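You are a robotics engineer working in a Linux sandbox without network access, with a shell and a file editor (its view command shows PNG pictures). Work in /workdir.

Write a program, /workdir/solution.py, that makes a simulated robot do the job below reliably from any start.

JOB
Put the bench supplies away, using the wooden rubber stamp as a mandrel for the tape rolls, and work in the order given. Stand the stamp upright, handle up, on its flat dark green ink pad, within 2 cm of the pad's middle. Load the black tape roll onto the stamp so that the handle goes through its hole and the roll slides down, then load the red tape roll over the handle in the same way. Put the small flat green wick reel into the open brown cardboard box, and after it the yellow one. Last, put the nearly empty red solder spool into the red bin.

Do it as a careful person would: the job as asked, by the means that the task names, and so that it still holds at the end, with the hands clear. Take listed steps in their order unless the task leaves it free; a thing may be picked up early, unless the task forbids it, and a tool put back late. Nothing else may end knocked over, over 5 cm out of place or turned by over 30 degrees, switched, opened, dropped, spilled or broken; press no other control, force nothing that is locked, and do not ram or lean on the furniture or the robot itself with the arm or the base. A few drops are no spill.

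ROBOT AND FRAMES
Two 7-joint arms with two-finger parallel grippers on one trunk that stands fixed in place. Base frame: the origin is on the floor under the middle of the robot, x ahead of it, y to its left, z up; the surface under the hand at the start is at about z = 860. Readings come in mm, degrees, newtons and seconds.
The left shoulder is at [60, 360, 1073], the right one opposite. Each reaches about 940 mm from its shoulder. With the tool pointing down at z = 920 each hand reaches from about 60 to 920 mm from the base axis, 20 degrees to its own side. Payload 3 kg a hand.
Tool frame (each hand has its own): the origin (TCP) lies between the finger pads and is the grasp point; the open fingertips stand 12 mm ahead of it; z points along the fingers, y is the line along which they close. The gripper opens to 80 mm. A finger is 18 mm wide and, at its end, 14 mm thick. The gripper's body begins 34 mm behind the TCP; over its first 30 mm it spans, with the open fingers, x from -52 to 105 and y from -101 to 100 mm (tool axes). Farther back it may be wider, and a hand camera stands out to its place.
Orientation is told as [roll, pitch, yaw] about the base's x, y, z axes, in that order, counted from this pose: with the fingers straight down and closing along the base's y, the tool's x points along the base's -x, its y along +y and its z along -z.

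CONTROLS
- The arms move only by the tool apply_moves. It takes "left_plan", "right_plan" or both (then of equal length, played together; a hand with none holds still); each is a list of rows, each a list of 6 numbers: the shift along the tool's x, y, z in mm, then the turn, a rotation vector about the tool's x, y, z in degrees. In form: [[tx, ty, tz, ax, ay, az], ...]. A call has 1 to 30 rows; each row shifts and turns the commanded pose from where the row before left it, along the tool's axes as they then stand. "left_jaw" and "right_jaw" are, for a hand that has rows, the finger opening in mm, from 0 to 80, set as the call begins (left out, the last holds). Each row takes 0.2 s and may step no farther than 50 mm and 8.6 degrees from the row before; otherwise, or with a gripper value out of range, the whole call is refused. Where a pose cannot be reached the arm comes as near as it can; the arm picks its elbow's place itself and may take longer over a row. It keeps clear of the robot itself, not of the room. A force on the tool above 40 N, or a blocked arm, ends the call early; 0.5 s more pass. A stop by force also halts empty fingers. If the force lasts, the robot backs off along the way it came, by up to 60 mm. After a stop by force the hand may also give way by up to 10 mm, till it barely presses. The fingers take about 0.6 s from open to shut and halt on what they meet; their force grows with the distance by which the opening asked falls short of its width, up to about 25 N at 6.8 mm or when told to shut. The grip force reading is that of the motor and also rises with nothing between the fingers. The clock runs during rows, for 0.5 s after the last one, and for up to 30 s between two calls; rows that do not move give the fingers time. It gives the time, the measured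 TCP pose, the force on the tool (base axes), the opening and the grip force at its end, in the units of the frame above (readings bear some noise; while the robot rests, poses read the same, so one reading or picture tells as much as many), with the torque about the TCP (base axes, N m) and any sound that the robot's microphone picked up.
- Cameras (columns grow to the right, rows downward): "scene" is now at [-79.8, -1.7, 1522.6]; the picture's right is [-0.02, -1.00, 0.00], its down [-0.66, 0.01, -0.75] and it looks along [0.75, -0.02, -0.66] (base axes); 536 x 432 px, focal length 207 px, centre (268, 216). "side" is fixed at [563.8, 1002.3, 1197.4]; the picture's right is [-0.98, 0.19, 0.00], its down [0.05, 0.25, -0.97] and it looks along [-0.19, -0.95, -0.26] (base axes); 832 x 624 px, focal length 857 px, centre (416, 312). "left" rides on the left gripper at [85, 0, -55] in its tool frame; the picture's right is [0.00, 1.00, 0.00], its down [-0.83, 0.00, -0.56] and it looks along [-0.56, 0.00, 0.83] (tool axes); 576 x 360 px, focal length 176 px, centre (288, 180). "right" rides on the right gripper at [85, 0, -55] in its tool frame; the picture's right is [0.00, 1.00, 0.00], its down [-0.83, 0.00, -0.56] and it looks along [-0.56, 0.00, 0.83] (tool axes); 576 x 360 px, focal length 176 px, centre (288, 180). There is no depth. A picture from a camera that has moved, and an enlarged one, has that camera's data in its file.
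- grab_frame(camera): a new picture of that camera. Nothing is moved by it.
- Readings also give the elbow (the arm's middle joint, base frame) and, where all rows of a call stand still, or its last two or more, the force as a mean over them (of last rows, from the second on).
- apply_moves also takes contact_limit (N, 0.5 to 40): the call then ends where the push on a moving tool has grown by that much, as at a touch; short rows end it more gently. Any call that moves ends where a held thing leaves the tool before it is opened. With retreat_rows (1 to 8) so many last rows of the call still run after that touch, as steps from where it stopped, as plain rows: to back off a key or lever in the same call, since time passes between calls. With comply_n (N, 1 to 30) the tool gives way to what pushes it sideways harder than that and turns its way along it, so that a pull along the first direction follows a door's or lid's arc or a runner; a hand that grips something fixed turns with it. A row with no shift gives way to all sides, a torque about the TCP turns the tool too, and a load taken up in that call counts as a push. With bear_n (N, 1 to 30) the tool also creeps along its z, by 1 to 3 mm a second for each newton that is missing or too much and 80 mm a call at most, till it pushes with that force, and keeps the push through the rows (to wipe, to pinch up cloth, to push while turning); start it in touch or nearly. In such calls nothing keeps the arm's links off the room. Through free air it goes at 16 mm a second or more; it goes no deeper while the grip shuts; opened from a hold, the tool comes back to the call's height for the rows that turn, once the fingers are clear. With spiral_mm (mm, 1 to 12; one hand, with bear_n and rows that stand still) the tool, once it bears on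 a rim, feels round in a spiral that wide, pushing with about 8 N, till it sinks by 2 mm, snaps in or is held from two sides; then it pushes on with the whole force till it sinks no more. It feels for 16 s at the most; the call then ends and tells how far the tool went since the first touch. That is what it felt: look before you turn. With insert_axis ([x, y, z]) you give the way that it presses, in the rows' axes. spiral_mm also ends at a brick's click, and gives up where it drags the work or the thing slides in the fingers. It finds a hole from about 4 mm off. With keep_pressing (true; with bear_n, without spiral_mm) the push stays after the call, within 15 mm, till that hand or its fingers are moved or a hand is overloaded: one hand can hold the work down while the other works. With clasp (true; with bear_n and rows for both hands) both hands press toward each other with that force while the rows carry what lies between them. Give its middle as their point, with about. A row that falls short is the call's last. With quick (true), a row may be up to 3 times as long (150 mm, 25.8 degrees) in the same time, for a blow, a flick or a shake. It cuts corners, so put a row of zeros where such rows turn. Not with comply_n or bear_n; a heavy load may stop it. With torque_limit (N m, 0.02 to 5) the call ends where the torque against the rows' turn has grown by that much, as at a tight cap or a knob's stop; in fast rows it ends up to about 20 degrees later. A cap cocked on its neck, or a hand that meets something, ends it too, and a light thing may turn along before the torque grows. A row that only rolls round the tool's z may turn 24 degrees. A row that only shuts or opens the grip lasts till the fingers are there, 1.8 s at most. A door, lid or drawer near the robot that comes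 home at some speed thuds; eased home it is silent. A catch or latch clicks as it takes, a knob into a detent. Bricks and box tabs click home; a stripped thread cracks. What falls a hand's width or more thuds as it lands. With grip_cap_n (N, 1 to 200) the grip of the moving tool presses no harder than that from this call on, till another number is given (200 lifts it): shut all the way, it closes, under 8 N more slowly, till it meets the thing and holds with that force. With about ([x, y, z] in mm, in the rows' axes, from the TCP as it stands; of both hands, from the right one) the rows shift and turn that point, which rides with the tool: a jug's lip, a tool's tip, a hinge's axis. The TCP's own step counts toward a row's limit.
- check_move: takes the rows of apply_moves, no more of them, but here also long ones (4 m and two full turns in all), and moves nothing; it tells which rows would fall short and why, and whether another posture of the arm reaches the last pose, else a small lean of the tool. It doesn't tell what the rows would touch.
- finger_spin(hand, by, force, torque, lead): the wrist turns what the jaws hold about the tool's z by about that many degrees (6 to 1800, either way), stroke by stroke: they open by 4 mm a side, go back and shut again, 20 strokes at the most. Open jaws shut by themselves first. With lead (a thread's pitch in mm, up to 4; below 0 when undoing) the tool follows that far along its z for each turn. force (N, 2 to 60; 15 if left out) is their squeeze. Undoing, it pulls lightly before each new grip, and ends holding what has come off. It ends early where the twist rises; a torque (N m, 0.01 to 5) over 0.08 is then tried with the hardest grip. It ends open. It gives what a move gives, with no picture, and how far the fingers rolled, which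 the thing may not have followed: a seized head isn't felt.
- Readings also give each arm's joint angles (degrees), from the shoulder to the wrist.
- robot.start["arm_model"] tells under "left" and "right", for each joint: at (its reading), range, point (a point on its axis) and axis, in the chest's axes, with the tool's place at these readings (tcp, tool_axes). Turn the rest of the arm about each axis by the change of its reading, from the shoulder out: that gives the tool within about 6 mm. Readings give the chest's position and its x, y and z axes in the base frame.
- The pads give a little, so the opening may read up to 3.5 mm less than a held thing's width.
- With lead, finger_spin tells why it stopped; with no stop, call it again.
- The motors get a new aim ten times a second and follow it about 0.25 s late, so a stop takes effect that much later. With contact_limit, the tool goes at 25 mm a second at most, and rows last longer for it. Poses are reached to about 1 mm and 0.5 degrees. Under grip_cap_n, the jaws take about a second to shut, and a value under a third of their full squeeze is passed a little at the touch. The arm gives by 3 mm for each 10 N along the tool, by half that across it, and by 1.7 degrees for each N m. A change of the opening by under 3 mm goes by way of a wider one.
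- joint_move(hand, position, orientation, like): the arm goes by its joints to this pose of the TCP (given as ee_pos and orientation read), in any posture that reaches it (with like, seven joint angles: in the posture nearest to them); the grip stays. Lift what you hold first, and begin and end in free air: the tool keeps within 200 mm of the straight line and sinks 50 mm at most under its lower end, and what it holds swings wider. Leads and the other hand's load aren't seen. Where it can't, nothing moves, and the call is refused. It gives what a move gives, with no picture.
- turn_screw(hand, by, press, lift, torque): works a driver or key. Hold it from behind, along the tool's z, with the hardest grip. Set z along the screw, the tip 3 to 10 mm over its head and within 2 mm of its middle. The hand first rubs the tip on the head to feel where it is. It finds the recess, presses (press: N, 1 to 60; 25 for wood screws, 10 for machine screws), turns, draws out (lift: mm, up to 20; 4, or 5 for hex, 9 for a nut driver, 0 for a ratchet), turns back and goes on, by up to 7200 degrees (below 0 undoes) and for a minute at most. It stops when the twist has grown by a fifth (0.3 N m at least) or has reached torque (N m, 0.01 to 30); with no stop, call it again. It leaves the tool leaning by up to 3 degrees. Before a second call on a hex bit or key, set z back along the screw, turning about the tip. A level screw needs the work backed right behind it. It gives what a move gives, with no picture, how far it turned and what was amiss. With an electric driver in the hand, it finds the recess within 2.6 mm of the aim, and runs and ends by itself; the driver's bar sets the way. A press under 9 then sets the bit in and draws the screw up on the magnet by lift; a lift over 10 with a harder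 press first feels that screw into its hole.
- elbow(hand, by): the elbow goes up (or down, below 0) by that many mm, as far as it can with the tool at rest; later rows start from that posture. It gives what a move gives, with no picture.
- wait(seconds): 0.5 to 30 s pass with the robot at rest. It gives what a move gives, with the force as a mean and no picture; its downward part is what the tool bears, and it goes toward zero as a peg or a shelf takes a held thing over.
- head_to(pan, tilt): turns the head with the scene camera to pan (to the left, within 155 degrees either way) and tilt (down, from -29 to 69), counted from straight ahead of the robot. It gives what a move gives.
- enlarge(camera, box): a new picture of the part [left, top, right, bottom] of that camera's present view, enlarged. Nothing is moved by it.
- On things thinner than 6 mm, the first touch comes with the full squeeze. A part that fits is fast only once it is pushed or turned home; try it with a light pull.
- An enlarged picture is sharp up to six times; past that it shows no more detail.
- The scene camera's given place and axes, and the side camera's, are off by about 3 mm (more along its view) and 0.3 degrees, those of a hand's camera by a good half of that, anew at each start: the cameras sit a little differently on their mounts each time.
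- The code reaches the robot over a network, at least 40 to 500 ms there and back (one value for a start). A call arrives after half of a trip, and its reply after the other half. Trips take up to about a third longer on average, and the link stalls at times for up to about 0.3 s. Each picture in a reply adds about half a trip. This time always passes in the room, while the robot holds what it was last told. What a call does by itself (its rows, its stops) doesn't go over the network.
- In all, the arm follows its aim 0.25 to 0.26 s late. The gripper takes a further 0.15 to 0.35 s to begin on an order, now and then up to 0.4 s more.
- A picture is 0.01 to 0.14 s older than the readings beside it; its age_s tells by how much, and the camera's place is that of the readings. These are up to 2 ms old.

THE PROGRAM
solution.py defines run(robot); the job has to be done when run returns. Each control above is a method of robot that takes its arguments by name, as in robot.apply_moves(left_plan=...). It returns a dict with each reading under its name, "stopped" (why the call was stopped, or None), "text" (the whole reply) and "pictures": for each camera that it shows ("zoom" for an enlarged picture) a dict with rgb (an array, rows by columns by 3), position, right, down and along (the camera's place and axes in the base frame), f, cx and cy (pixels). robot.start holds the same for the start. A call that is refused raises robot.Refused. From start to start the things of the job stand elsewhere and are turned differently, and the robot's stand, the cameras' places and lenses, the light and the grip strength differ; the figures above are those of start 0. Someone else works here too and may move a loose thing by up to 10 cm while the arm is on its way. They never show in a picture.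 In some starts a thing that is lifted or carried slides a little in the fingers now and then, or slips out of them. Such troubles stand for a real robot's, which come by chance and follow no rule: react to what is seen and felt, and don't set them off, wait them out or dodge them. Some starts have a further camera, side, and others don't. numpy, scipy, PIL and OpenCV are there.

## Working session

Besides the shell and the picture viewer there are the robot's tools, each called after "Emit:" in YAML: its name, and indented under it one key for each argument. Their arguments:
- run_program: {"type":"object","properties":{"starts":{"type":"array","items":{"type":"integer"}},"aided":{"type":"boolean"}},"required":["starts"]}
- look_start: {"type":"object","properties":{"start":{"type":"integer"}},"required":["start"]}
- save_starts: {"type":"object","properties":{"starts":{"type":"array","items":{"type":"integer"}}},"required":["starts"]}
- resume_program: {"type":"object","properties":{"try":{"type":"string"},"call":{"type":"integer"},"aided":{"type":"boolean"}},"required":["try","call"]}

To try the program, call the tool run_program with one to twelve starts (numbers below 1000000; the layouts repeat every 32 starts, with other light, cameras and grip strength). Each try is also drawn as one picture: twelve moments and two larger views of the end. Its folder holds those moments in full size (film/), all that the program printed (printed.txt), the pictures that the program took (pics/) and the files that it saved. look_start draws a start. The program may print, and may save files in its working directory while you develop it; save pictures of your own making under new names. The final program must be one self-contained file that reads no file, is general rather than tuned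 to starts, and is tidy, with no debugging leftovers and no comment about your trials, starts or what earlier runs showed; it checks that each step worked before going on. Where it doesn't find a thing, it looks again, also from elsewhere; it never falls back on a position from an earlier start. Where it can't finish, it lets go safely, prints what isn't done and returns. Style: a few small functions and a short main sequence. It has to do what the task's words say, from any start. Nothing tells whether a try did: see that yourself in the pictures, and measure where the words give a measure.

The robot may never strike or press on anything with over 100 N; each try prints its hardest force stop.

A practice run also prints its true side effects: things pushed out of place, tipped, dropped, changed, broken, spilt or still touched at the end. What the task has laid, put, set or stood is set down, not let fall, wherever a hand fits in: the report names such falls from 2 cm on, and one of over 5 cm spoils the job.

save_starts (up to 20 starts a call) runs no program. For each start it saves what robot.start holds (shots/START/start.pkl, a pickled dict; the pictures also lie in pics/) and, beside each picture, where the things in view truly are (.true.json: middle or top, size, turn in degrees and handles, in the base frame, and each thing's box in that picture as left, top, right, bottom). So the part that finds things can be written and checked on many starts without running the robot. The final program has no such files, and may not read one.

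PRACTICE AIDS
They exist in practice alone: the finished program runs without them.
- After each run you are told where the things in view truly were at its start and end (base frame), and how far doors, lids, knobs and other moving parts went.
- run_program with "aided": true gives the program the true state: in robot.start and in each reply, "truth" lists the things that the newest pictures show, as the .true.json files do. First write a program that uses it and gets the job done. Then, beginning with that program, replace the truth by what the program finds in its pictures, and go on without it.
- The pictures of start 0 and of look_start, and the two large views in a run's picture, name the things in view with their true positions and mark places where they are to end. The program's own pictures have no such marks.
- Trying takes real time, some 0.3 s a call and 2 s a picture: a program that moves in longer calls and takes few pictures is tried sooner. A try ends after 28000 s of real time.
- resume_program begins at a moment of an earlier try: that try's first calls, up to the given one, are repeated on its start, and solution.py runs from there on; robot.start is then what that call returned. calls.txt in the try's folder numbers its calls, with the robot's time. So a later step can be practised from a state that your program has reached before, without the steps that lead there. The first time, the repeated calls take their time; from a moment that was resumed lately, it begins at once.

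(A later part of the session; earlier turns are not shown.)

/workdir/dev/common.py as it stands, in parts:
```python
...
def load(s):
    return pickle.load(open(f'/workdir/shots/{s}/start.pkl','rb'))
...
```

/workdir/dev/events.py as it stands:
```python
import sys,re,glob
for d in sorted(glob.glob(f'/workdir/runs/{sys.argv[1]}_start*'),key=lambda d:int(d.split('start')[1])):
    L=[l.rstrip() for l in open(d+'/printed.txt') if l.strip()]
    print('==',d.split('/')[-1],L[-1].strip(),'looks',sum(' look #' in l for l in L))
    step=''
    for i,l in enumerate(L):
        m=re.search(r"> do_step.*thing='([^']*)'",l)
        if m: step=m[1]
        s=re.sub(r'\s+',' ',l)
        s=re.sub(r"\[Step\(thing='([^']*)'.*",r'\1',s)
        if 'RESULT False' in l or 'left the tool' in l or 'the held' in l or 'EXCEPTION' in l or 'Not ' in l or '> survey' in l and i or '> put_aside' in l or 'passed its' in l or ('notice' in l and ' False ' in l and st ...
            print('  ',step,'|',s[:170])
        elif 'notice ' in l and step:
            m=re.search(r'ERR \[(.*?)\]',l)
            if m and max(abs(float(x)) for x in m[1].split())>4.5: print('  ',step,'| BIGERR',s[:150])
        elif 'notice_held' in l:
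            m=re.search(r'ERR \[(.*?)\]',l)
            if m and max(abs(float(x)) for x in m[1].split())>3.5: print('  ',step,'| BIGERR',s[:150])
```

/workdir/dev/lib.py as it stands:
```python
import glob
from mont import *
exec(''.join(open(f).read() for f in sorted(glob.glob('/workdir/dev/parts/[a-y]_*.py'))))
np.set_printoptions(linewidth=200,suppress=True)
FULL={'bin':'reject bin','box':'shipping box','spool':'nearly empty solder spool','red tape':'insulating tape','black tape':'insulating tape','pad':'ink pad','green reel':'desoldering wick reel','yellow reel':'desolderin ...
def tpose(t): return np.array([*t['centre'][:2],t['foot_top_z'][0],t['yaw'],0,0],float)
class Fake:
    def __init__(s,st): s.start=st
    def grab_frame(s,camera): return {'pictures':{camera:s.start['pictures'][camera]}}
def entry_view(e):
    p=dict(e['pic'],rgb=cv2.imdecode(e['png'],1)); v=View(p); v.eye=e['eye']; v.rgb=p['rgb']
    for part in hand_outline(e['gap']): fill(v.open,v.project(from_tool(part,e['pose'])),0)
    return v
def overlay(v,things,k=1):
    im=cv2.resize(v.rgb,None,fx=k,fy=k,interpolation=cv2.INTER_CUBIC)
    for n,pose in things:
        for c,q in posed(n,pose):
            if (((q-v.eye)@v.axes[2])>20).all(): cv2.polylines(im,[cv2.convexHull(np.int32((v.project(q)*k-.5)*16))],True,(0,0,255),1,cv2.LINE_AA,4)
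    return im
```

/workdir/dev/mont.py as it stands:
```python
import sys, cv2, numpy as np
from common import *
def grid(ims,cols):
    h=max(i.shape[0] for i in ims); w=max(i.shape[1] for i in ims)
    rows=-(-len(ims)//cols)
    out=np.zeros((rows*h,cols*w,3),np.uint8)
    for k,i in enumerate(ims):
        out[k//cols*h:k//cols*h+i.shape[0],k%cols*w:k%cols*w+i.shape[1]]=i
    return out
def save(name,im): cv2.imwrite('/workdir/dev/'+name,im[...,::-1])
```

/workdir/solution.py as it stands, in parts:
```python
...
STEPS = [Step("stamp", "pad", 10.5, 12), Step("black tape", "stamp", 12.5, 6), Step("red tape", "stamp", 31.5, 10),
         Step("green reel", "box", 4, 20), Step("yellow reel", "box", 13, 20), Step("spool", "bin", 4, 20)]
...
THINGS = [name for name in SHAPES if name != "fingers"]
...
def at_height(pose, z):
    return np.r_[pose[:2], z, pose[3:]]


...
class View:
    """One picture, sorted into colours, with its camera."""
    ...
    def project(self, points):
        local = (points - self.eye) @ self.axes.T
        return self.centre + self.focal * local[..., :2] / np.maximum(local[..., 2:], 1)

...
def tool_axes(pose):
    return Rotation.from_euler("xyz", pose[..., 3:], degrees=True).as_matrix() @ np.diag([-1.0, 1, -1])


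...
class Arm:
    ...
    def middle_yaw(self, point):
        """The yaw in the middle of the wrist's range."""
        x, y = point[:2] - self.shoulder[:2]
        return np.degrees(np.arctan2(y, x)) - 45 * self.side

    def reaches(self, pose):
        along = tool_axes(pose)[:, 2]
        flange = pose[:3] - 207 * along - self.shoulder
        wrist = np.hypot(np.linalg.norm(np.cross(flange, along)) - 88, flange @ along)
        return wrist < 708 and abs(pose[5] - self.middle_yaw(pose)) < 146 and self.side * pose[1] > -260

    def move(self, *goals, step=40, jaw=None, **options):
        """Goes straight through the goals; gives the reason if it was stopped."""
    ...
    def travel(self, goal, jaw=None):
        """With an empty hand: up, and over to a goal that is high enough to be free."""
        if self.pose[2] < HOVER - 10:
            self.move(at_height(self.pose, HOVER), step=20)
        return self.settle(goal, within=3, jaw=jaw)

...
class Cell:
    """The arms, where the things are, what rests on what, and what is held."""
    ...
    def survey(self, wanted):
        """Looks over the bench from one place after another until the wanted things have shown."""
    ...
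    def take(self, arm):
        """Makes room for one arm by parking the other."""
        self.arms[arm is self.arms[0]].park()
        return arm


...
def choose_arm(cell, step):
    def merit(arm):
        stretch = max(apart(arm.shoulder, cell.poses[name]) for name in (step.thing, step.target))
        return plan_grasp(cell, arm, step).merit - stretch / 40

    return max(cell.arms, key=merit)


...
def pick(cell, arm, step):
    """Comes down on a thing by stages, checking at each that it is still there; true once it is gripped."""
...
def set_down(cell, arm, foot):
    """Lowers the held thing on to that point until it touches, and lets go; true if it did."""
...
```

```bash
cd /workdir/dev; python events.py 010 | cut -c1-200
```

```text
== 010_start1 209.1  END cpu 28 looks 45
   stamp | BIGERR  31.4 notice_held stamp True q 0.99 off [-3. 1.3 28. ] pitch 0.1 ERR [ 4.2 1.4 -0.3] truetilt 1
   red tape | BIGERR  92.9 notice stamp True q 0.87 [667.7 75.3 870.5 113.7 0. 0. ] ERR [-5.3 -1.7 0.5] truetilt 0
== 010_start3 276.6  END cpu 25 looks 43
== 010_start4 284.8  END cpu 35 looks 51
   black tape |  70.8 move l [744.6 -15.9 962.5 0. 0.2 -0.6] err [-55. 127.8 2.1 0.2 0.2 -20.6] gap 0.2 F [0.5, -1.1, -1.3] {'step': 30} STOP stopped in row 9 (left hand): the held thing
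   black tape |  70.8 deliver RESULT False black tape
   black tape |  70.8 > put_aside []
   black tape |  82.5 pick RESULT False black tape
   red tape |  141.4 notice stamp False q 0.00 [693.9 -15.6 870.5 38.1 0. 0. ] ERR [ 0.9 -0.6 0.5] truetilt 0
== 010_start5 217.9  END cpu 29 looks 45
   red tape | BIGERR  100.6 notice stamp True q 0.82 [658.5 79.9 870.5 181.2 0. 0. ] ERR [-6.5 -5.1 0.5] truetilt 0
   red tape |  104.9 notice stamp False q 0.00 [666.3 85.4 870.5 212.2 0. 0. ] ERR [1.3 0.4 0.5] truetilt 0
== 010_start6 242.2  END cpu 29 looks 42
   stamp | BIGERR  38.9 notice_held stamp True q 1.00 off [-2.4 -1.5 27.8] pitch 0.0 ERR [ 4. -1.2 0.3] truetilt 0
   red tape |  114.6 notice stamp False q 0.00 [663.4 102.8 870.5 88.1 0. 0. ] ERR [ 1.4 -0.2 0.5] truetilt 0
== 010_start7 253.4  END cpu 26 looks 42
   red tape |  119.2 notice stamp False q 0.00 [545.4 233.8 870.5 67.7 0. 0. ] ERR [ 1.4 -0.2 0.5] truetilt 0
== 010_start8 209.0  END cpu 27 looks 41
   red tape |  98.8 notice stamp False q 0.00 [514.8 175.5 870.5 203.4 0. 0. ] ERR [ 1.8 -0.5 0.5] truetilt 0
== 010_start9 226.4  END cpu 33 looks 47
   stamp | BIGERR  35.5 notice_held stamp True q 0.99 off [-3.1 -1.2 28.8] pitch 0.0 ERR [ 3.7 -1.8 0.2] truetilt 0
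   black tape |  65.2 move l [700.7 244.6 981. -0.1 -20. 0.2] err [ 0.3 0.1 0.3 -0.1 0. -0. ] gap 0.3 F [-0.3, -0.1, -0.1] {'step': 15} STOP stopped in row 7 (left hand): the held thing 
   black tape |  65.2 deliver RESULT False black tape
   black tape |  65.2 > put_aside []
   red tape |  113.9 notice stamp False q 0.00 [550.9 264.7 870.5 258.8 0. 0. ] ERR [0.9 0.7 0.5] truetilt 0
   yellow reel | BIGERR  185.3 notice box True q 0.90 [680.2 -92.8 860. 64. 0. 0. ] ERR [ 5.2 -1.8 0. ] truetilt 0
== 010_start10 214.0  END cpu 30 looks 42
   red tape |  93.4 notice stamp False q 0.00 [561.8 145. 870.5 50.5 0. 0. ] ERR [1.8 0. 0.5] truetilt 0
== 010_start19 222.2  END cpu 29 looks 47
   black tape | BIGERR  66.9 notice_held black tape True q 0.69 off [ 5.8 -1.8 15.6] pitch -10.2 ERR [-1.9 -4. 2.3] truetilt 0
   red tape | BIGERR  98.0 notice stamp True q 0.87 [677. 165.7 870.5 277.5 0. 0. ] ERR [-10. -1.3 0.5] truetilt 0
   red tape | BIGERR  101.6 notice stamp True q 0.87 [677.5 166. 870.5 239.5 0. 0. ] ERR [-9.5 -1. 0.5] truetilt 0
   red tape |  112.4 notice stamp False q 0.00 [687. 165.7 870.5 342. 0. 0. ] ERR [ 0. -1.3 0.5] truetilt 0
```

```bash
cd /workdir/runs; grep -v '^$' 010_start19/printed.txt | grep -v 'best_pose' | awk '$1>=60 && $1<=122' | grep -v 'move\|look #' | sed 's/  */ /g' | cut -c1-150; echo; grep -v '^$' 010_start5/printed.txt | grep -v 'best_pose' | awk '$1>=98 && $1<=120' | sed 's/  */ /g' | cut -c1-150; grep 'look #' 010_start19/printed.txt | awk '$1>=60 && $1<=122' | awk '{print $1,$3}' | tr '\n' ' '
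```

```text
 62.1 pick RESULT True [Step(thing='black tape', target='stamp', rise=12.5, slack=6)]
 62.1 > deliver [Step(thing='black tape', target='stamp', rise=12.5, slack=6)]
 66.9 notice_held black tape True q 0.69 off [ 5.8 -1.8 15.6] pitch -10.2 ERR [-1.9 -4. 2.3] truetilt 0
 66.9 notice stamp True q 0.95 [687.3 167.5 870.5 274. 0. 0. ] ERR [0.3 0.5 0.5] truetilt 0
 68.5 notice_held black tape True q 0.91 off [ 2.4 0.2 18.6] pitch -10.2 ERR [-0.1 0.9 0.3] truetilt 0
 68.5 notice stamp True q 0.95 [687.5 168.2 870.5 271.5 0. 0. ] ERR [0.5 1.2 0.5] truetilt 0
 68.5 > set_down []
 77.6 set_down RESULT True []
 77.6 deliver RESULT True [Step(thing='black tape', target='stamp', rise=12.5, slack=6)]
 77.6 > in_place [Step(thing='black tape', target='stamp', rise=12.5, slack=6)]
 79.9 notice black tape True q 0.88 [685.7 166.3 883. 41.3 0. 0. ] ERR [-0.3 -0.7 -0.5] truetilt 0
 79.9 notice stamp True q 0.94 [686.8 167.2 870.5 289.5 0. 0. ] ERR [-0.2 0.2 0.5] truetilt 0
 79.9 in_place RESULT True [Step(thing='black tape', target='stamp', rise=12.5, slack=6)]
 79.9 do_step RESULT True [Step(thing='black tape', target='stamp', rise=12.5, slack=6)]
 79.9 > do_step [Step(thing='red tape', target='stamp', rise=31.5, slack=10)]
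 79.9 > pick [Step(thing='red tape', target='stamp', rise=31.5, slack=10)]
 82.8 notice red tape True q 0.91 [632. 340.2 860. 0. 0. 0. ] ERR [0. 0.2 0.5] truetilt 0
 86.7 notice red tape True q 0.94 [632.8 339.8 860. 0. 0. 0. ] ERR [ 0.8 -0.2 0.5] truetilt 0
 89.5 notice red tape True q 0.93 [632.8 339.8 860. 0. 0. 0. ] ERR [ 0.8 -0.2 0.5] truetilt 0
 91.6 pick RESULT True [Step(thing='red tape', target='stamp', rise=31.5, slack=10)]
 91.6 > deliver [Step(thing='red tape', target='stamp', rise=31.5, slack=10)]
 96.5 notice_held red tape True q 0.92 off [-0.1 0.3 16.8] pitch 0.2 ERR [ 1.3 0.5 -0. ] truetilt 0
 96.5 notice stamp True q 0.91 [688.5 167.7 870.5 290.5 0. 0. ] ERR [1.5 0.7 0.5] truetilt 0
 98.0 notice_held red tape True q 0.93 off [ 0.6 0.2 16.9] pitch 0.2 ERR [0. 0.6 0.6] truetilt 1
 98.0 notice stamp True q 0.87 [677. 165.7 870.5 277.5 0. 0. ] ERR [-10. -1.3 0.5] truetilt 0
 99.7 notice_held red tape True q 0.92 off [ 0.4 -0.3 16.7] pitch 0.2 ERR [0.6 0.5 0. ] truetilt 0
 99.7 notice stamp True q 0.80 [688.5 167.5 870.5 250.5 0. 0. ] ERR [1.5 0.5 0.5] truetilt 0
 99.7 notice_held red tape True q 0.92 off [ 0.6 -0.5 16.9] pitch 0.2 ERR [ 0.4 0.3 -0.2] truetilt 0
 99.7 notice stamp True q 0.91 [688. 167.5 870.5 253.5 0. 0. ] ERR [1. 0.5 0.5] truetilt 0
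 101.6 notice_held red tape True q 0.93 off [ 0.3 -0. 16.5] pitch 0.2 ERR [ 0.1 0. -0.1] truetilt 0
 101.6 notice stamp True q 0.87 [677.5 166. 870.5 239.5 0. 0. ] ERR [-9.5 -1. 0.5] truetilt 0
 106.8 notice_held red tape True q 0.94 off [-0.3 0.7 16.8] pitch 0.7 ERR [-0. -1. -0.1] truetilt 0
 106.8 notice stamp True q 0.71 [689. 165.7 870.5 288. 0. 0. ] ERR [ 2. -1.3 0.5] truetilt 0
 106.8 notice_held red tape True q 0.93 off [-0.4 1. 16.6] pitch 0.7 ERR [ 0. -1.2 0.1] truetilt 0
 106.8 notice stamp True q 0.91 [687. 165.7 870.5 342. 0. 0. ] ERR [ 0. -1.3 0.5] truetilt 0
 112.4 notice_held red tape True q 0.91 off [ 0.2 -0. 16.5] pitch 0.7 ERR [0.1 0. 0.9] truetilt 0
 112.4 notice stamp False q 0.00 [687. 165.7 870.5 342. 0. 0. ] ERR [ 0. -1.3 0.5] truetilt 0
 112.4 > set_down []
 121.3 set_down RESULT True []
 121.3 deliver RESULT True [Step(thing='red tape', target='stamp', rise=31.5, slack=10)]
 121.3 > in_place [Step(thing='red tape', target='stamp', rise=31.5, slack=10)]

 98.7 move l [715.4 85.6 962.5 0. 0. 0.5] err [ 0. 0.1 0. -0.3 -0.2 0.1] gap 61.0 F [-0.1, -0.4, -0.9] {'step': 30} 
 98.7 look #19 left mount [ 2.8 -0.3 0.1] n=7
 98.7 notice_held red tape True q 0.94 off [ 0.2 0.2 17. ] pitch 0.0 ERR [ 1.2 -0.1 -0. ] truetilt 1
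 98.7 notice stamp True q 0.91 [666.3 85.7 870.5 150.2 0. 0. ] ERR [1.3 0.7 0.5] truetilt 0
 100.6 move l [666.5 85.4 962.5 0. 0. 0.7] err [ 0.2 0.6 -0.3 0.3 -0.2 -0.2] gap 61.0 F [0.0, 1.2, 0.0] {'step': 30} 
 100.6 look #20 left mount [ 2.8 -0.3 0.1] n=7
 100.6 notice_held red tape True q 0.93 off [ 0.9 0.3 16.3] pitch 0.0 ERR [0.8 0.3 0.5] truetilt 0
 100.6 notice stamp True q 0.82 [658.5 79.9 870.5 181.2 0. 0. ] ERR [-6.5 -5.1 0.5] truetilt 0
 102.4 move l [709.5 79.6 962.5 0. 0. -0.1] err [ 0.5 0.3 0.6 -0.2 0.3 -0. ] gap 61.0 F [-0.5, -0.6, 0.4] {'step': 30} 
 102.4 look #21 left mount [ 2.8 -0.3 0.1] n=7
 102.4 notice_held red tape True q 0.94 off [ 0.8 0.3 17. ] pitch 0.0 ERR [1.2 0.1 0.7] truetilt 1
 102.4 notice stamp True q 0.78 [666.3 85.9 870.5 200.2 0. 0. ] ERR [1.3 0.9 0.5] truetilt 0
 102.4 look #22 left mount [ 2.8 -0.3 0.1] n=7
 102.4 notice_held red tape True q 0.94 off [ 0.8 0.3 17. ] pitch 0.0 ERR [1.2 0.1 0.7] truetilt 1
 102.4 notice stamp True q 0.93 [666.3 85.4 870.5 212.2 0. 0. ] ERR [1.3 0.4 0.5] truetilt 0
 104.9 move l [667.1 85.2 963.1 0. 0. 0.6] err [ 0. -0.4 0.5 -0.1 -0.1 -0.1] gap 61.0 F [-0.9, 0.6, -0.4] {'step': 30} 
 104.9 look #23 left mount [ 2.8 -0.3 0.1] n=7
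 104.9 notice_held red tape True q 0.93 off [ 1.1 0.3 16.5] pitch 0.0 ERR [1. 0. 0.7] truetilt 1
 104.9 notice stamp False q 0.00 [666.3 85.4 870.5 212.2 0. 0. ] ERR [1.3 0.4 0.5] truetilt 0
 104.9 > set_down []
 106.3 move l [667.4 85.2 963.6 0. 0. 0.5] err [-0.3 -0.2 0. 0.2 -0.1 0.3] gap 61.0 F [-0.3, 0.0, -0.4] {} 
 109.0 move l [667.4 85.2 925.5 0. 0. 0.5] err [-1.2 0. -0.2 0.1 -0.1 -0.2] gap 61.0 F [-0.7, -0.3, 1.0] {'step': 4, 'contact_limit': 3} 
 109.8 move l [667.4 85.2 925.5 0. 0. 0.5] err [ 0. 0. -0.9 0.2 0.5 0.4] gap 61.0 F [-0.1, 0.9, 0.5] {'step': 4, 'contact_limit': 3} 
 112.0 move l [667.4 85.2 906.5 0. 0. 0.5] err [ 0.4 -0.1 13. -0.3 -0.1 0.3] gap 61.0 F [0.6, -0.1, -1.1] {'step': 1, 'contact_limit': 2} STOP stopped
 113.4 move l [667.8 85.1 919.5 -0.3 -0.1 0.8] err [ 0. 0. 0. 0. 0. -0.5] gap 69.0 F [0.5, 0.1, 0.0] {'jaw': 69.0} 
 113.4 set_down RESULT True []
 113.4 deliver RESULT True [Step(thing='red tape', target='stamp', rise=31.5, slack=10)]
 113.4 > in_place [Step(thing='red tape', target='stamp', rise=31.5, slack=10)]
 115.0 move l [ 667.8 85.1 1000. -0.3 -0.1 0.3] err [ 0.8 -0.9 -0.9 0. 0.1 0. ] gap 69.0 F [0.2, -0.2, -0.6] {'step': 20} 
 115.8 move l [ 667.8 85.1 1000. -0.3 -0.1 0.3] err [-0.2 0.2 0.8 0. 0. 0. ] gap 69.0 F [0.1, 0.0, 0.6] {'jaw': None} 
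 115.8 look #24 left mount [ 2.8 -0.3 0.1] n=7
 115.8 notice red tape True q 0.89 [666.5 84.5 902. 0.9 0. 0. ] ERR [ 0.5 -0.5 -0.5] truetilt 0
 115.8 notice stamp True q 0.98 [664.5 85.4 870.5 212.7 0. 0. ] ERR [-0.5 0.4 0.5] truetilt 0
 115.8 in_place RESULT True [Step(thing='red tape', target='stamp', rise=31.5, slack=10)]
 115.8 do_step RESULT True [Step(thing='red tape', target='stamp', rise=31.5, slack=10)]
 115.8 > do_step [Step(thing='green reel', target='box', rise=4, slack=20)]
66.9 #13 68.5 #14 79.9 #15 82.8 #16 86.7 #17 89.5 #18 96.5 #19 98.0 #20 99.7 #21 99.7 #22 101.6 #23 106.8 #24 106.8 #25 112.4 #26 
```

```bash
cd /workdir/dev; cat > show.py <<'E'
from lib import *
import sys
# show.py run:idx[,idx] ... ; overlay of believed poses after the look
ims=[]
for a in sys.argv[1:]:
    r,idx=a.split(':')
    L=pickle.load(open(f'../runs/{r}/log.pkl','rb'))
    for i in map(int,idx.split(',')):
        e=L[i]; v=entry_view(e); n=L[min(i+1,len(L)-1)]
        im=overlay(v,[(k,p) for k,p in n['poses'].items() if k!='panel'],k=1) if os.environ.get('O') else v.rgb.copy()
        im=cv2.resize(im[:, 108:468],None,fx=1.25,fy=1.25,interpolation=cv2.INTER_CUBIC)
        cv2.putText(im,f'{r[4:]} #{i}',(5,20),0,.6,(255,0,0),2)
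        ims.append(im)
save('m1.png',grid(ims,min(4,len(ims))))
E
python show.py 010_start19:13,14,19,20,26 010_start5:19,20,23
```

```text
(no output)
```

View /workdir/dev/m1.png

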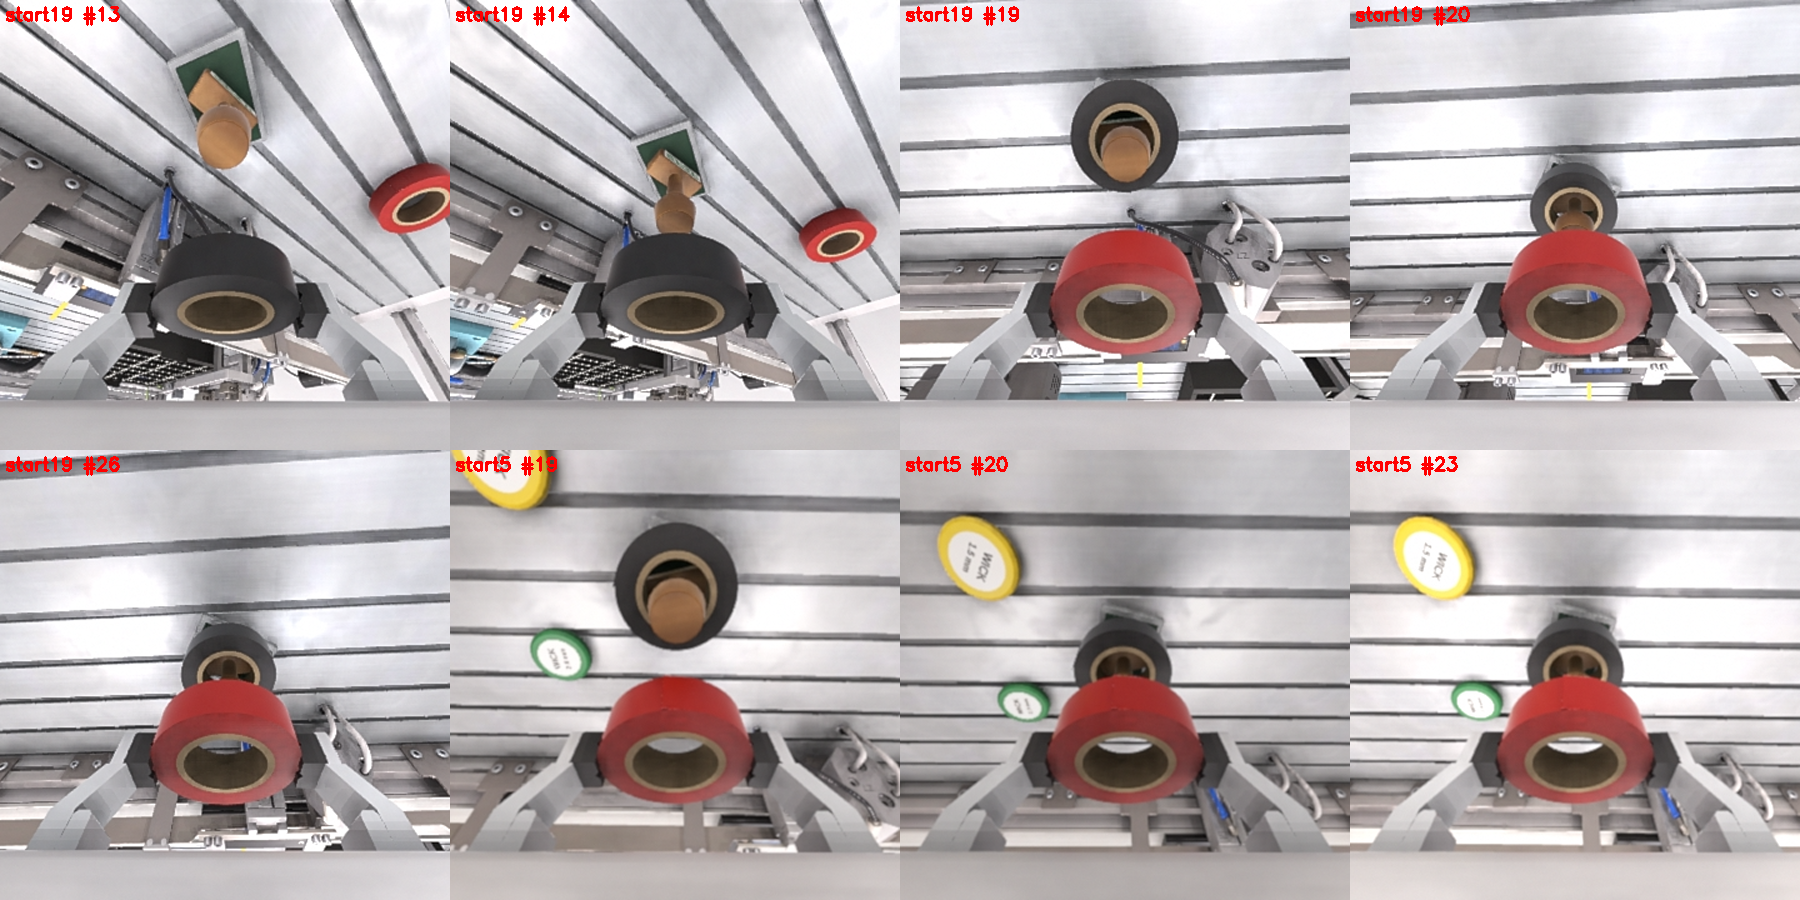

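```bash
cd /workdir/runs; for d in 00[4-7]_* 010_*; do n=$(grep -c 'held thing' $d/printed.txt); [ $n -gt 0 ] && echo "== $d $n" && grep -v '^$' $d/printed.txt | grep -v best_pose | grep -B4 'held thing' | sed 's/  */ /g' | cut -c1-170; done; grep -v '^$' 010_start4/printed.txt | grep -v best_pose | awk '$1>=70 && $1<=92' | grep -v 'move\|look #'| sed 's/  */ /g' | cut -c1-150;  grep -v '^$' 010_start9/printed.txt | grep -v best_pose | awk '$1>=65 && $1<=72' | grep -v 'move\|look #'| sed 's/  */ /g' | cut -c1-150
```

```text
== 004_start0 1
 44.0 left go [463. 448. 907.] 2 err [-1.4 0.4 1.4] [0.3, 0.0, 2.6] gap 61.5 F [0.1, 0.7, -0.2] 25.3 
 held black [-1.4 -0.5 8.4] tilt 0 yaw -32.0
 yaw -2.0 clear 66.3
 45.6 left go [463. 448. 962.] 2 err [-2.2 -1.2 1.5] [0.3, 0.1, 2.6] gap 61.5 F [0.0, 0.1, 0.0] 24.9 
 48.1 left go [716. 119.7 962. ] -2 err [-112.9 142.8 -0.4] [0.3, 0.3, 0.2] gap 0.0 F [-0.3, -1.2, 0.0] 19.1 stopped in row 10 (left hand): the held thing left the tool; 
== 005_start2 1
 42.1 left go [620. 162. 907.] -29 err [-0.3 -0.7 -0.5] [0.0, 0.2, -29.4] gap 60.1 F [0.1, 0.3, -0.4] 42.2 
 held black [-0.4 -0.1 7.5] tilt 0 yaw 20.0
 yaw 2.0 clear 32.0
 43.6 left go [620. 162. 962.] -29 err [ 0.6 -0.2 -1.5] [0.0, 0.2, -29.3] gap 60.1 F [-0.1, 0.0, -0.7] 41.9 
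 45.8 left go [682. 61. 962.] 2 err [0.4 0.9 0.8] [-0.1, 0.1, 2.5] gap 0.0 F [-0.1, -0.2, 0.9] 32.6 stopped in row 5 (left hand): the held thing left the tool; the comman
== 005_start4 1
 75.6 left go [588. 408. 877.] 0 err [-0.6 2.1 -0.4] [0.1, -0.2, 0.0] gap 59.7 F [0.5, 0.1, -0.3] 29.9 
 77.0 left go [588. 408. 907.] 0 err [-0.2 2.4 -1.1] [0.1, -0.2, 0.0] gap 49.5 F [-0.7, 1.2, -0.6] 0.1 
 held red [ -0.1 -12.5 36.9] tilt 0 yaw -43.0
 yaw -1.0 clear 39.8
 78.0 left go [588. 408. 962.] 0 err [ -0.4 2.6 -55.1] [0.1, -0.2, 0.0] gap 0.0 F [-0.9, 0.5, 0.4] 22.5 stopped in row 1 (left hand): the held thing left the tool; the co
== 005_start6 1
 70.6 left go [692. 324. 877.] 2 err [ 0.1 -0.5 1.2] [0.1, -0.1, 1.8] gap 59.9 F [0.8, 0.6, 0.3] 26.6 
 71.9 left go [692. 324. 907.] 2 err [-0.5 -0.2 -0.3] [0.1, 0.0, 1.8] gap 59.9 F [0.4, -0.2, -0.6] 26.1 
 held red [0.5 0.2 7.7] tilt 0 yaw -108.0
 yaw 1.0 clear 46.4
 74.0 left go [692. 324. 962.] 2 err [ 0.7 -0.9 -0.7] [0.1, 0.0, 1.8] gap 0.0 F [-0.9, 0.1, 0.3] 20.4 stopped in row 3 (left hand): the held thing left the tool; the comm
== 010_start4 1
 66.5 move l [604.7 299.6 877.7 0.1 0.2 -51.4] err [ 0. -0.1 -0.1 0. 0. 0. ] gap 59.7 F [0.1, 0.5, -1.1] {'jaw': 0.0, 'grip_cap_n': 200} 
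 66.5 pick RESULT True [Step(thing='black tape', target='stamp', rise=12.5, slack=6)]
 66.5 > deliver [Step(thing='black tape', target='stamp', rise=12.5, slack=6)]
 68.5 move l [604.7 299.5 962.5 0.1 0.2 -51.4] err [-1.7 0.2 -0.1 0. 0. -0. ] gap 59.7 F [-0.5, -0.1, -0.3] {'step': 15} 
 70.8 move l [744.6 -15.9 962.5 0. 0.2 -0.6] err [-55. 127.8 2.1 0.2 0.2 -20.6] gap 0.2 F [0.5, -1.1, -1.3] {'step': 30} STOP stopped in row 9 (left hand): the held thing
== 010_start9 1
 59.7 notice black tape True q 0.65 [701.8 245. 860. 0. 0. 0. ] ERR [3.8 0. 0.5] truetilt 0
 62.0 move l [700.7 244.7 878.9 -0.1 -20. 0.2] err [ 0. -0.1 0.1 0. 0. 0. ] gap 61.2 F [0.4, 0.1, -0.7] {'jaw': 0.0, 'grip_cap_n': 200} 
 62.0 pick RESULT True [Step(thing='black tape', target='stamp', rise=12.5, slack=6)]
 62.0 > deliver [Step(thing='black tape', target='stamp', rise=12.5, slack=6)]
 65.2 move l [700.7 244.6 981. -0.1 -20. 0.2] err [ 0.3 0.1 0.3 -0.1 0. -0. ] gap 0.3 F [-0.3, -0.1, -0.1] {'step': 15} STOP stopped in row 7 (left hand): the held thing 
 70.8 deliver RESULT False [Step(thing='black tape', target='stamp', rise=12.5, slack=6)]
 70.8 > put_aside []
 70.8 put_aside RESULT None []
 70.8 > pick [Step(thing='black tape', target='stamp', rise=12.5, slack=6)]
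 74.9 search black tape q 0.84
 74.9 notice black tape True q 0.84 [640.8 221.5 860. 0. 0. 0. ] ERR [-0.2 -1.5 0.5] truetilt 0
 74.9 notice black tape True q 0.84 [641. 221.5 860. 0. 0. 0. ] ERR [ 0. -1.5 0.5] truetilt 0
 82.5 notice black tape True q 0.93 [633. 302. 860. 0. 0. 0.] ERR [-1. 0. 0.5] truetilt 0
 82.5 notice black tape True q 0.93 [633.2 302. 860. 0. 0. 0. ] ERR [-0.8 0. 0.5] truetilt 0
 82.5 pick RESULT False [Step(thing='black tape', target='stamp', rise=12.5, slack=6)]
 82.5 > pick [Step(thing='black tape', target='stamp', rise=12.5, slack=6)]
 88.3 notice black tape True q 0.79 [633.8 303. 860. 0. 0. 0. ] ERR [-0.2 1. 0.5] truetilt 0
 65.2 deliver RESULT False [Step(thing='black tape', target='stamp', rise=12.5, slack=6)]
 65.2 > put_aside []
 65.2 put_aside RESULT None []
 65.2 > pick [Step(thing='black tape', target='stamp', rise=12.5, slack=6)]
 69.6 notice black tape True q 0.82 [700.1 246.6 860. 0. 0. 0. ] ERR [1.1 0.6 0.5] truetilt 0
 69.6 notice black tape True q 0.82 [699.8 246.1 860. 0. 0. 0. ] ERR [0.8 0.1 0.5] truetilt 0
```

```bash
cd /workdir/dev; cat > exp.py <<'E'

def run(robot):
    np.set_printoptions(linewidth=200, suppress=True)
    cell = Cell(robot)
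    cell.survey(THINGS)
    for n, m in robot.start["arm_model"].items():
        print(n, m if n == "left" else "")
    def rows(a, b):
        n = int(max(np.linalg.norm((b - a)[3:]) / 30, 2)); path = np.linspace(a, b, n + 1)
        return [[*tool_axes(a).T @ (b[:3] - a[:3]), *Rotation.from_matrix(tool_axes(a).T @ tool_axes(b)).as_rotvec(degrees=True)] for a, b in zip(path, path[1:])]
    arm = cell.take(cell.arms[0])
    arm.travel(np.array([560, 200, 1000, 0, 0, -60.]))
    first = True
    for xy in ((560, 250), (500, 50), (680, 100), (680, 380)):
        for pitch in (-45, -30, 30, 45, 65):
            line = ""
            for yaw in range(-225, 121, 15):
                g = np.r_[xy, 900, 0, pitch, yaw]; mid = np.r_[xy, 1000, 0, 0, yaw]
                r = robot.check_move(left_plan=np.array(rows(arm.pose, mid) + rows(mid, g)).tolist())
                if first or (pitch == 65 and yaw == 0 and xy[1] == 250): print(r); first = False
                ok = "short" not in r["text"]
                line += ("#" if ok else ".") if arm.reaches(g) else ("o" if ok else " ")
            print(xy, f"{pitch:4d}", line, round(arm.middle_yaw(g)))
    for step in (STEPS[3], STEPS[5]):
        arm = cell.take(choose_arm(cell, step))
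        while not pick(cell, arm, step): pass
        home = arm.pose.copy()
        up = at_height(home, 1100)
        show = np.array([520, 0, 1200, 75, 0, 0.])
        arm.move(up, show)
        p = robot.grab_frame(camera="side")["pictures"]["side"]
        u, v = View(p).project(arm.pose[:3])
        robot.enlarge(camera="side", box=[int(u - 70), int(v - 52), int(u + 70), int(v + 52)])
        arm.move(up); set_down(cell, arm, cell.poses[step.thing][:3])
        arm.travel(up)
    print("\n" * 3000)
E
cat parts/[a-y]_*.py exp.py > ../solution.py
```

```text
(no output)
```

Emit:
run_program:
  starts: [0]

```text
start 0: the program ran to its end; ended at 172 s after 536 calls; force stops 0; side effects: none; picture: runs/011_start0/film.png
truly, at the start (base frame, mm): rubber stamp middle [493.0, 160.0, 890.0], turned 42.0 degrees; ink pad middle [664.0, 125.0, 865.0], turned -131.0 degrees; insulating tape middle [463.0, 448.0, 869.0], turned -30.0 degrees; insulating tape middle [663.0, 340.0, 869.0], turned 86.0 degrees; desoldering wick reel middle [613.0, -29.0, 864.0], turned -27.0 degrees; shipping box middle [490.0, -91.0, 880.0], turned 67.0 degrees; desoldering wick reel middle [538.0, 70.0, 864.0], turned -177.0 degrees; nearly empty solder spool middle [522.0, -288.0, 881.0], turned 32.0 degrees; reject bin middle [636.0, -392.0, 877.0], turned 173.0 degrees; hold-down bar middle [808.0, 241.0, 944.0], slid to -0.1 (shut 0.0, open 14.0); solar panel middle [872.0, 243.0, 918.0], turned -90.0 degrees; soldering pallet middle [872.0, 243.0, 914.0], turned -90.0 degrees; belt switch middle [775.0, -295.0, 924.0], turned to 50.0 degrees (shut 0.0, open 100.0); stopper switch middle [775.0, -350.0, 924.0], turned to 0.0 degrees (shut 0.0,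 open 90.0); clamp switch middle [775.0, -405.0, 924.0], turned to 0.0 degrees (shut 0.0, open 90.0)
truly, at the end (base frame, mm): rubber stamp middle [493.0, 160.0, 890.0], turned 42.0 degrees; ink pad middle [664.0, 125.0, 865.0], turned -131.0 degrees; insulating tape middle [463.0, 448.0, 869.0], turned -30.0 degrees; insulating tape middle [663.0, 340.0, 869.0], turned 86.0 degrees; desoldering wick reel middle [613.0, -29.0, 864.0], turned -26.0 degrees; shipping box middle [490.0, -91.0, 880.0], turned 67.0 degrees; desoldering wick reel middle [538.0, 70.0, 864.0], turned -177.0 degrees; nearly empty solder spool middle [522.0, -288.0, 881.0], turned 35.0 degrees; reject bin middle [636.0, -392.0, 877.0], turned 173.0 degrees; belt switch middle [775.0, -295.0, 924.0], turned to 50.0 degrees (shut 0.0, open 100.0); stopper switch middle [775.0, -350.0, 924.0], turned to 0.0 degrees (shut 0.0, open 90.0); clamp switch middle [775.0, -405.0, 924.0], turned to 0.0 degrees (shut 0.0, open 90.0); main switch middle [775.0, -515.0, 923.0], turned to 90.0 degrees (shut 0.0, open 90.0); emergency stop button middle [775.0, -580.0, 939.0], slid to 0.0 (shut 0.0, open 8.0)
truly, parts that move: hold-down bar slides from 0 (shut) to 14 (open) mm: -0.1 at the start, -0.1 to -0.1 on the way, -0.1 at the end; belt switch turns from 0 (shut) to 100 (open) degrees: 50 at the start, 50 to 50 on the way, 50 at the end; stopper switch turns from 0 (shut) to 90 (open) degrees: 0 at the start, 0 to 0 on the way, 0 at the end; clamp switch turns from 0 (shut) to 90 (open) degrees: 0 at the start, 0 to 0 on the way, 0 at the end; main switch turns from 0 (shut) to 90 (open) degrees: 90 at the start, 90 to 90 on the way, 90 at the end; emergency stop button slides from 0 (shut)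 to 8 (open) mm: 0 at the start, 0 to 0 on the way, 0 at the end; reset button slides from 0 (shut) to 4 (open) mm: -0 at the start, -0 to -0 on the way, -0 at the end; dross drawer slides from 0 (shut) to 42 (open) mm: 0 at the start, 0 to 0 on the way, 0 at the end
```

```bash
cd /workdir/runs/011_start0; grep -v '^$' printed.txt | cut -c1-900; ls pics | grep -i 'zoom\|side'; cd /workdir/dev; python -c "
from lib import *
f=sorted(glob.glob('../runs/011_start0/pics/*zoom*.png'))
save('m1.png',grid([cv2.resize(cv2.imread(x)[...,::-1],(560,416)) for x in f],2))"
```

```text
left {'at': [9.23, -10.46, 6.18, 123.77, 1.22, 66.64, 14.82], 'range': [[-164.0, 164.0], [-99.0, 99.0], [-164.0, 164.0], [6.0, 174.0], [-164.0, 164.0], [-33.0, 179.0], [-209.0, 119.0]], 'point': [[60.0, 360.0, 0.0], [60.0, 360.0, 0.0], [3.4, 369.2, 310.8], [81.6, 347.5, 325.6], [453.5, 247.2, 249.1], [453.5, 247.2, 249.1], [538.6, 224.7, 142.1]], 'axis': [[0.0, 0.0, -1.0], [0.1605, 0.987, 0.0], [0.1792, -0.0291, -0.9834], [0.2641, 0.9643, 0.0195], [-0.8874, 0.235, 0.3965], [0.2559, 0.9667, -0.0001], [0.0001, 0.0, 1.0]], 'slides': [False, False, False, False, False, False, False], 'tcp': [538.6, 224.7, 42.1], 'tool_axes': [[-1.0, 0.0001, 0.0001], [0.0001, 1.0, 0.0], [-0.0001, 0.0, -1.0]]}
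right 
{'stopped': None, 'text': 'every row is in reach', 'every row is in reach': '', 'pictures': {}}
(560, 250)  -45 oo###################ooo -57
(560, 250)  -30 oo###################ooo -57
(560, 250)   30 oo###################ooo -57
(560, 250)   45 oo###################ooo -57
{'stopped': None, 'text': 'every row is in reach', 'every row is in reach': '', 'pictures': {}}
(560, 250)   65 oo.##################ooo -57
(500, 50)  -45 ####################oooo -80
(500, 50)  -30 ####################oooo -80
(500, 50)   30 ####################oooo -80
(500, 50)   45 ####################oooo -80
(500, 50)   65 ####################oooo -80
(680, 100)  -45     o################oo  -68
(680, 100)  -30 o####################ooo -68
(680, 100)   30 o####################ooo -68
(680, 100)   45 o##########      ####ooo -68
(680, 100)   65 o#########        ###ooo -68
(680, 380)  -45 ooo###################oo -43
(680, 380)  -30 ooo###################oo -43
(680, 380)   30 ooo###################oo -43
(680, 380)   45 ooo###################oo -43
(680, 380)   65 ooo##########     o###oo -43
000_side.json
000_side.png
520_side.json
520_side.png
521_zoom.json
521_zoom.png
546_side.json
546_side.png
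547_zoom.json
547_zoom.png
```

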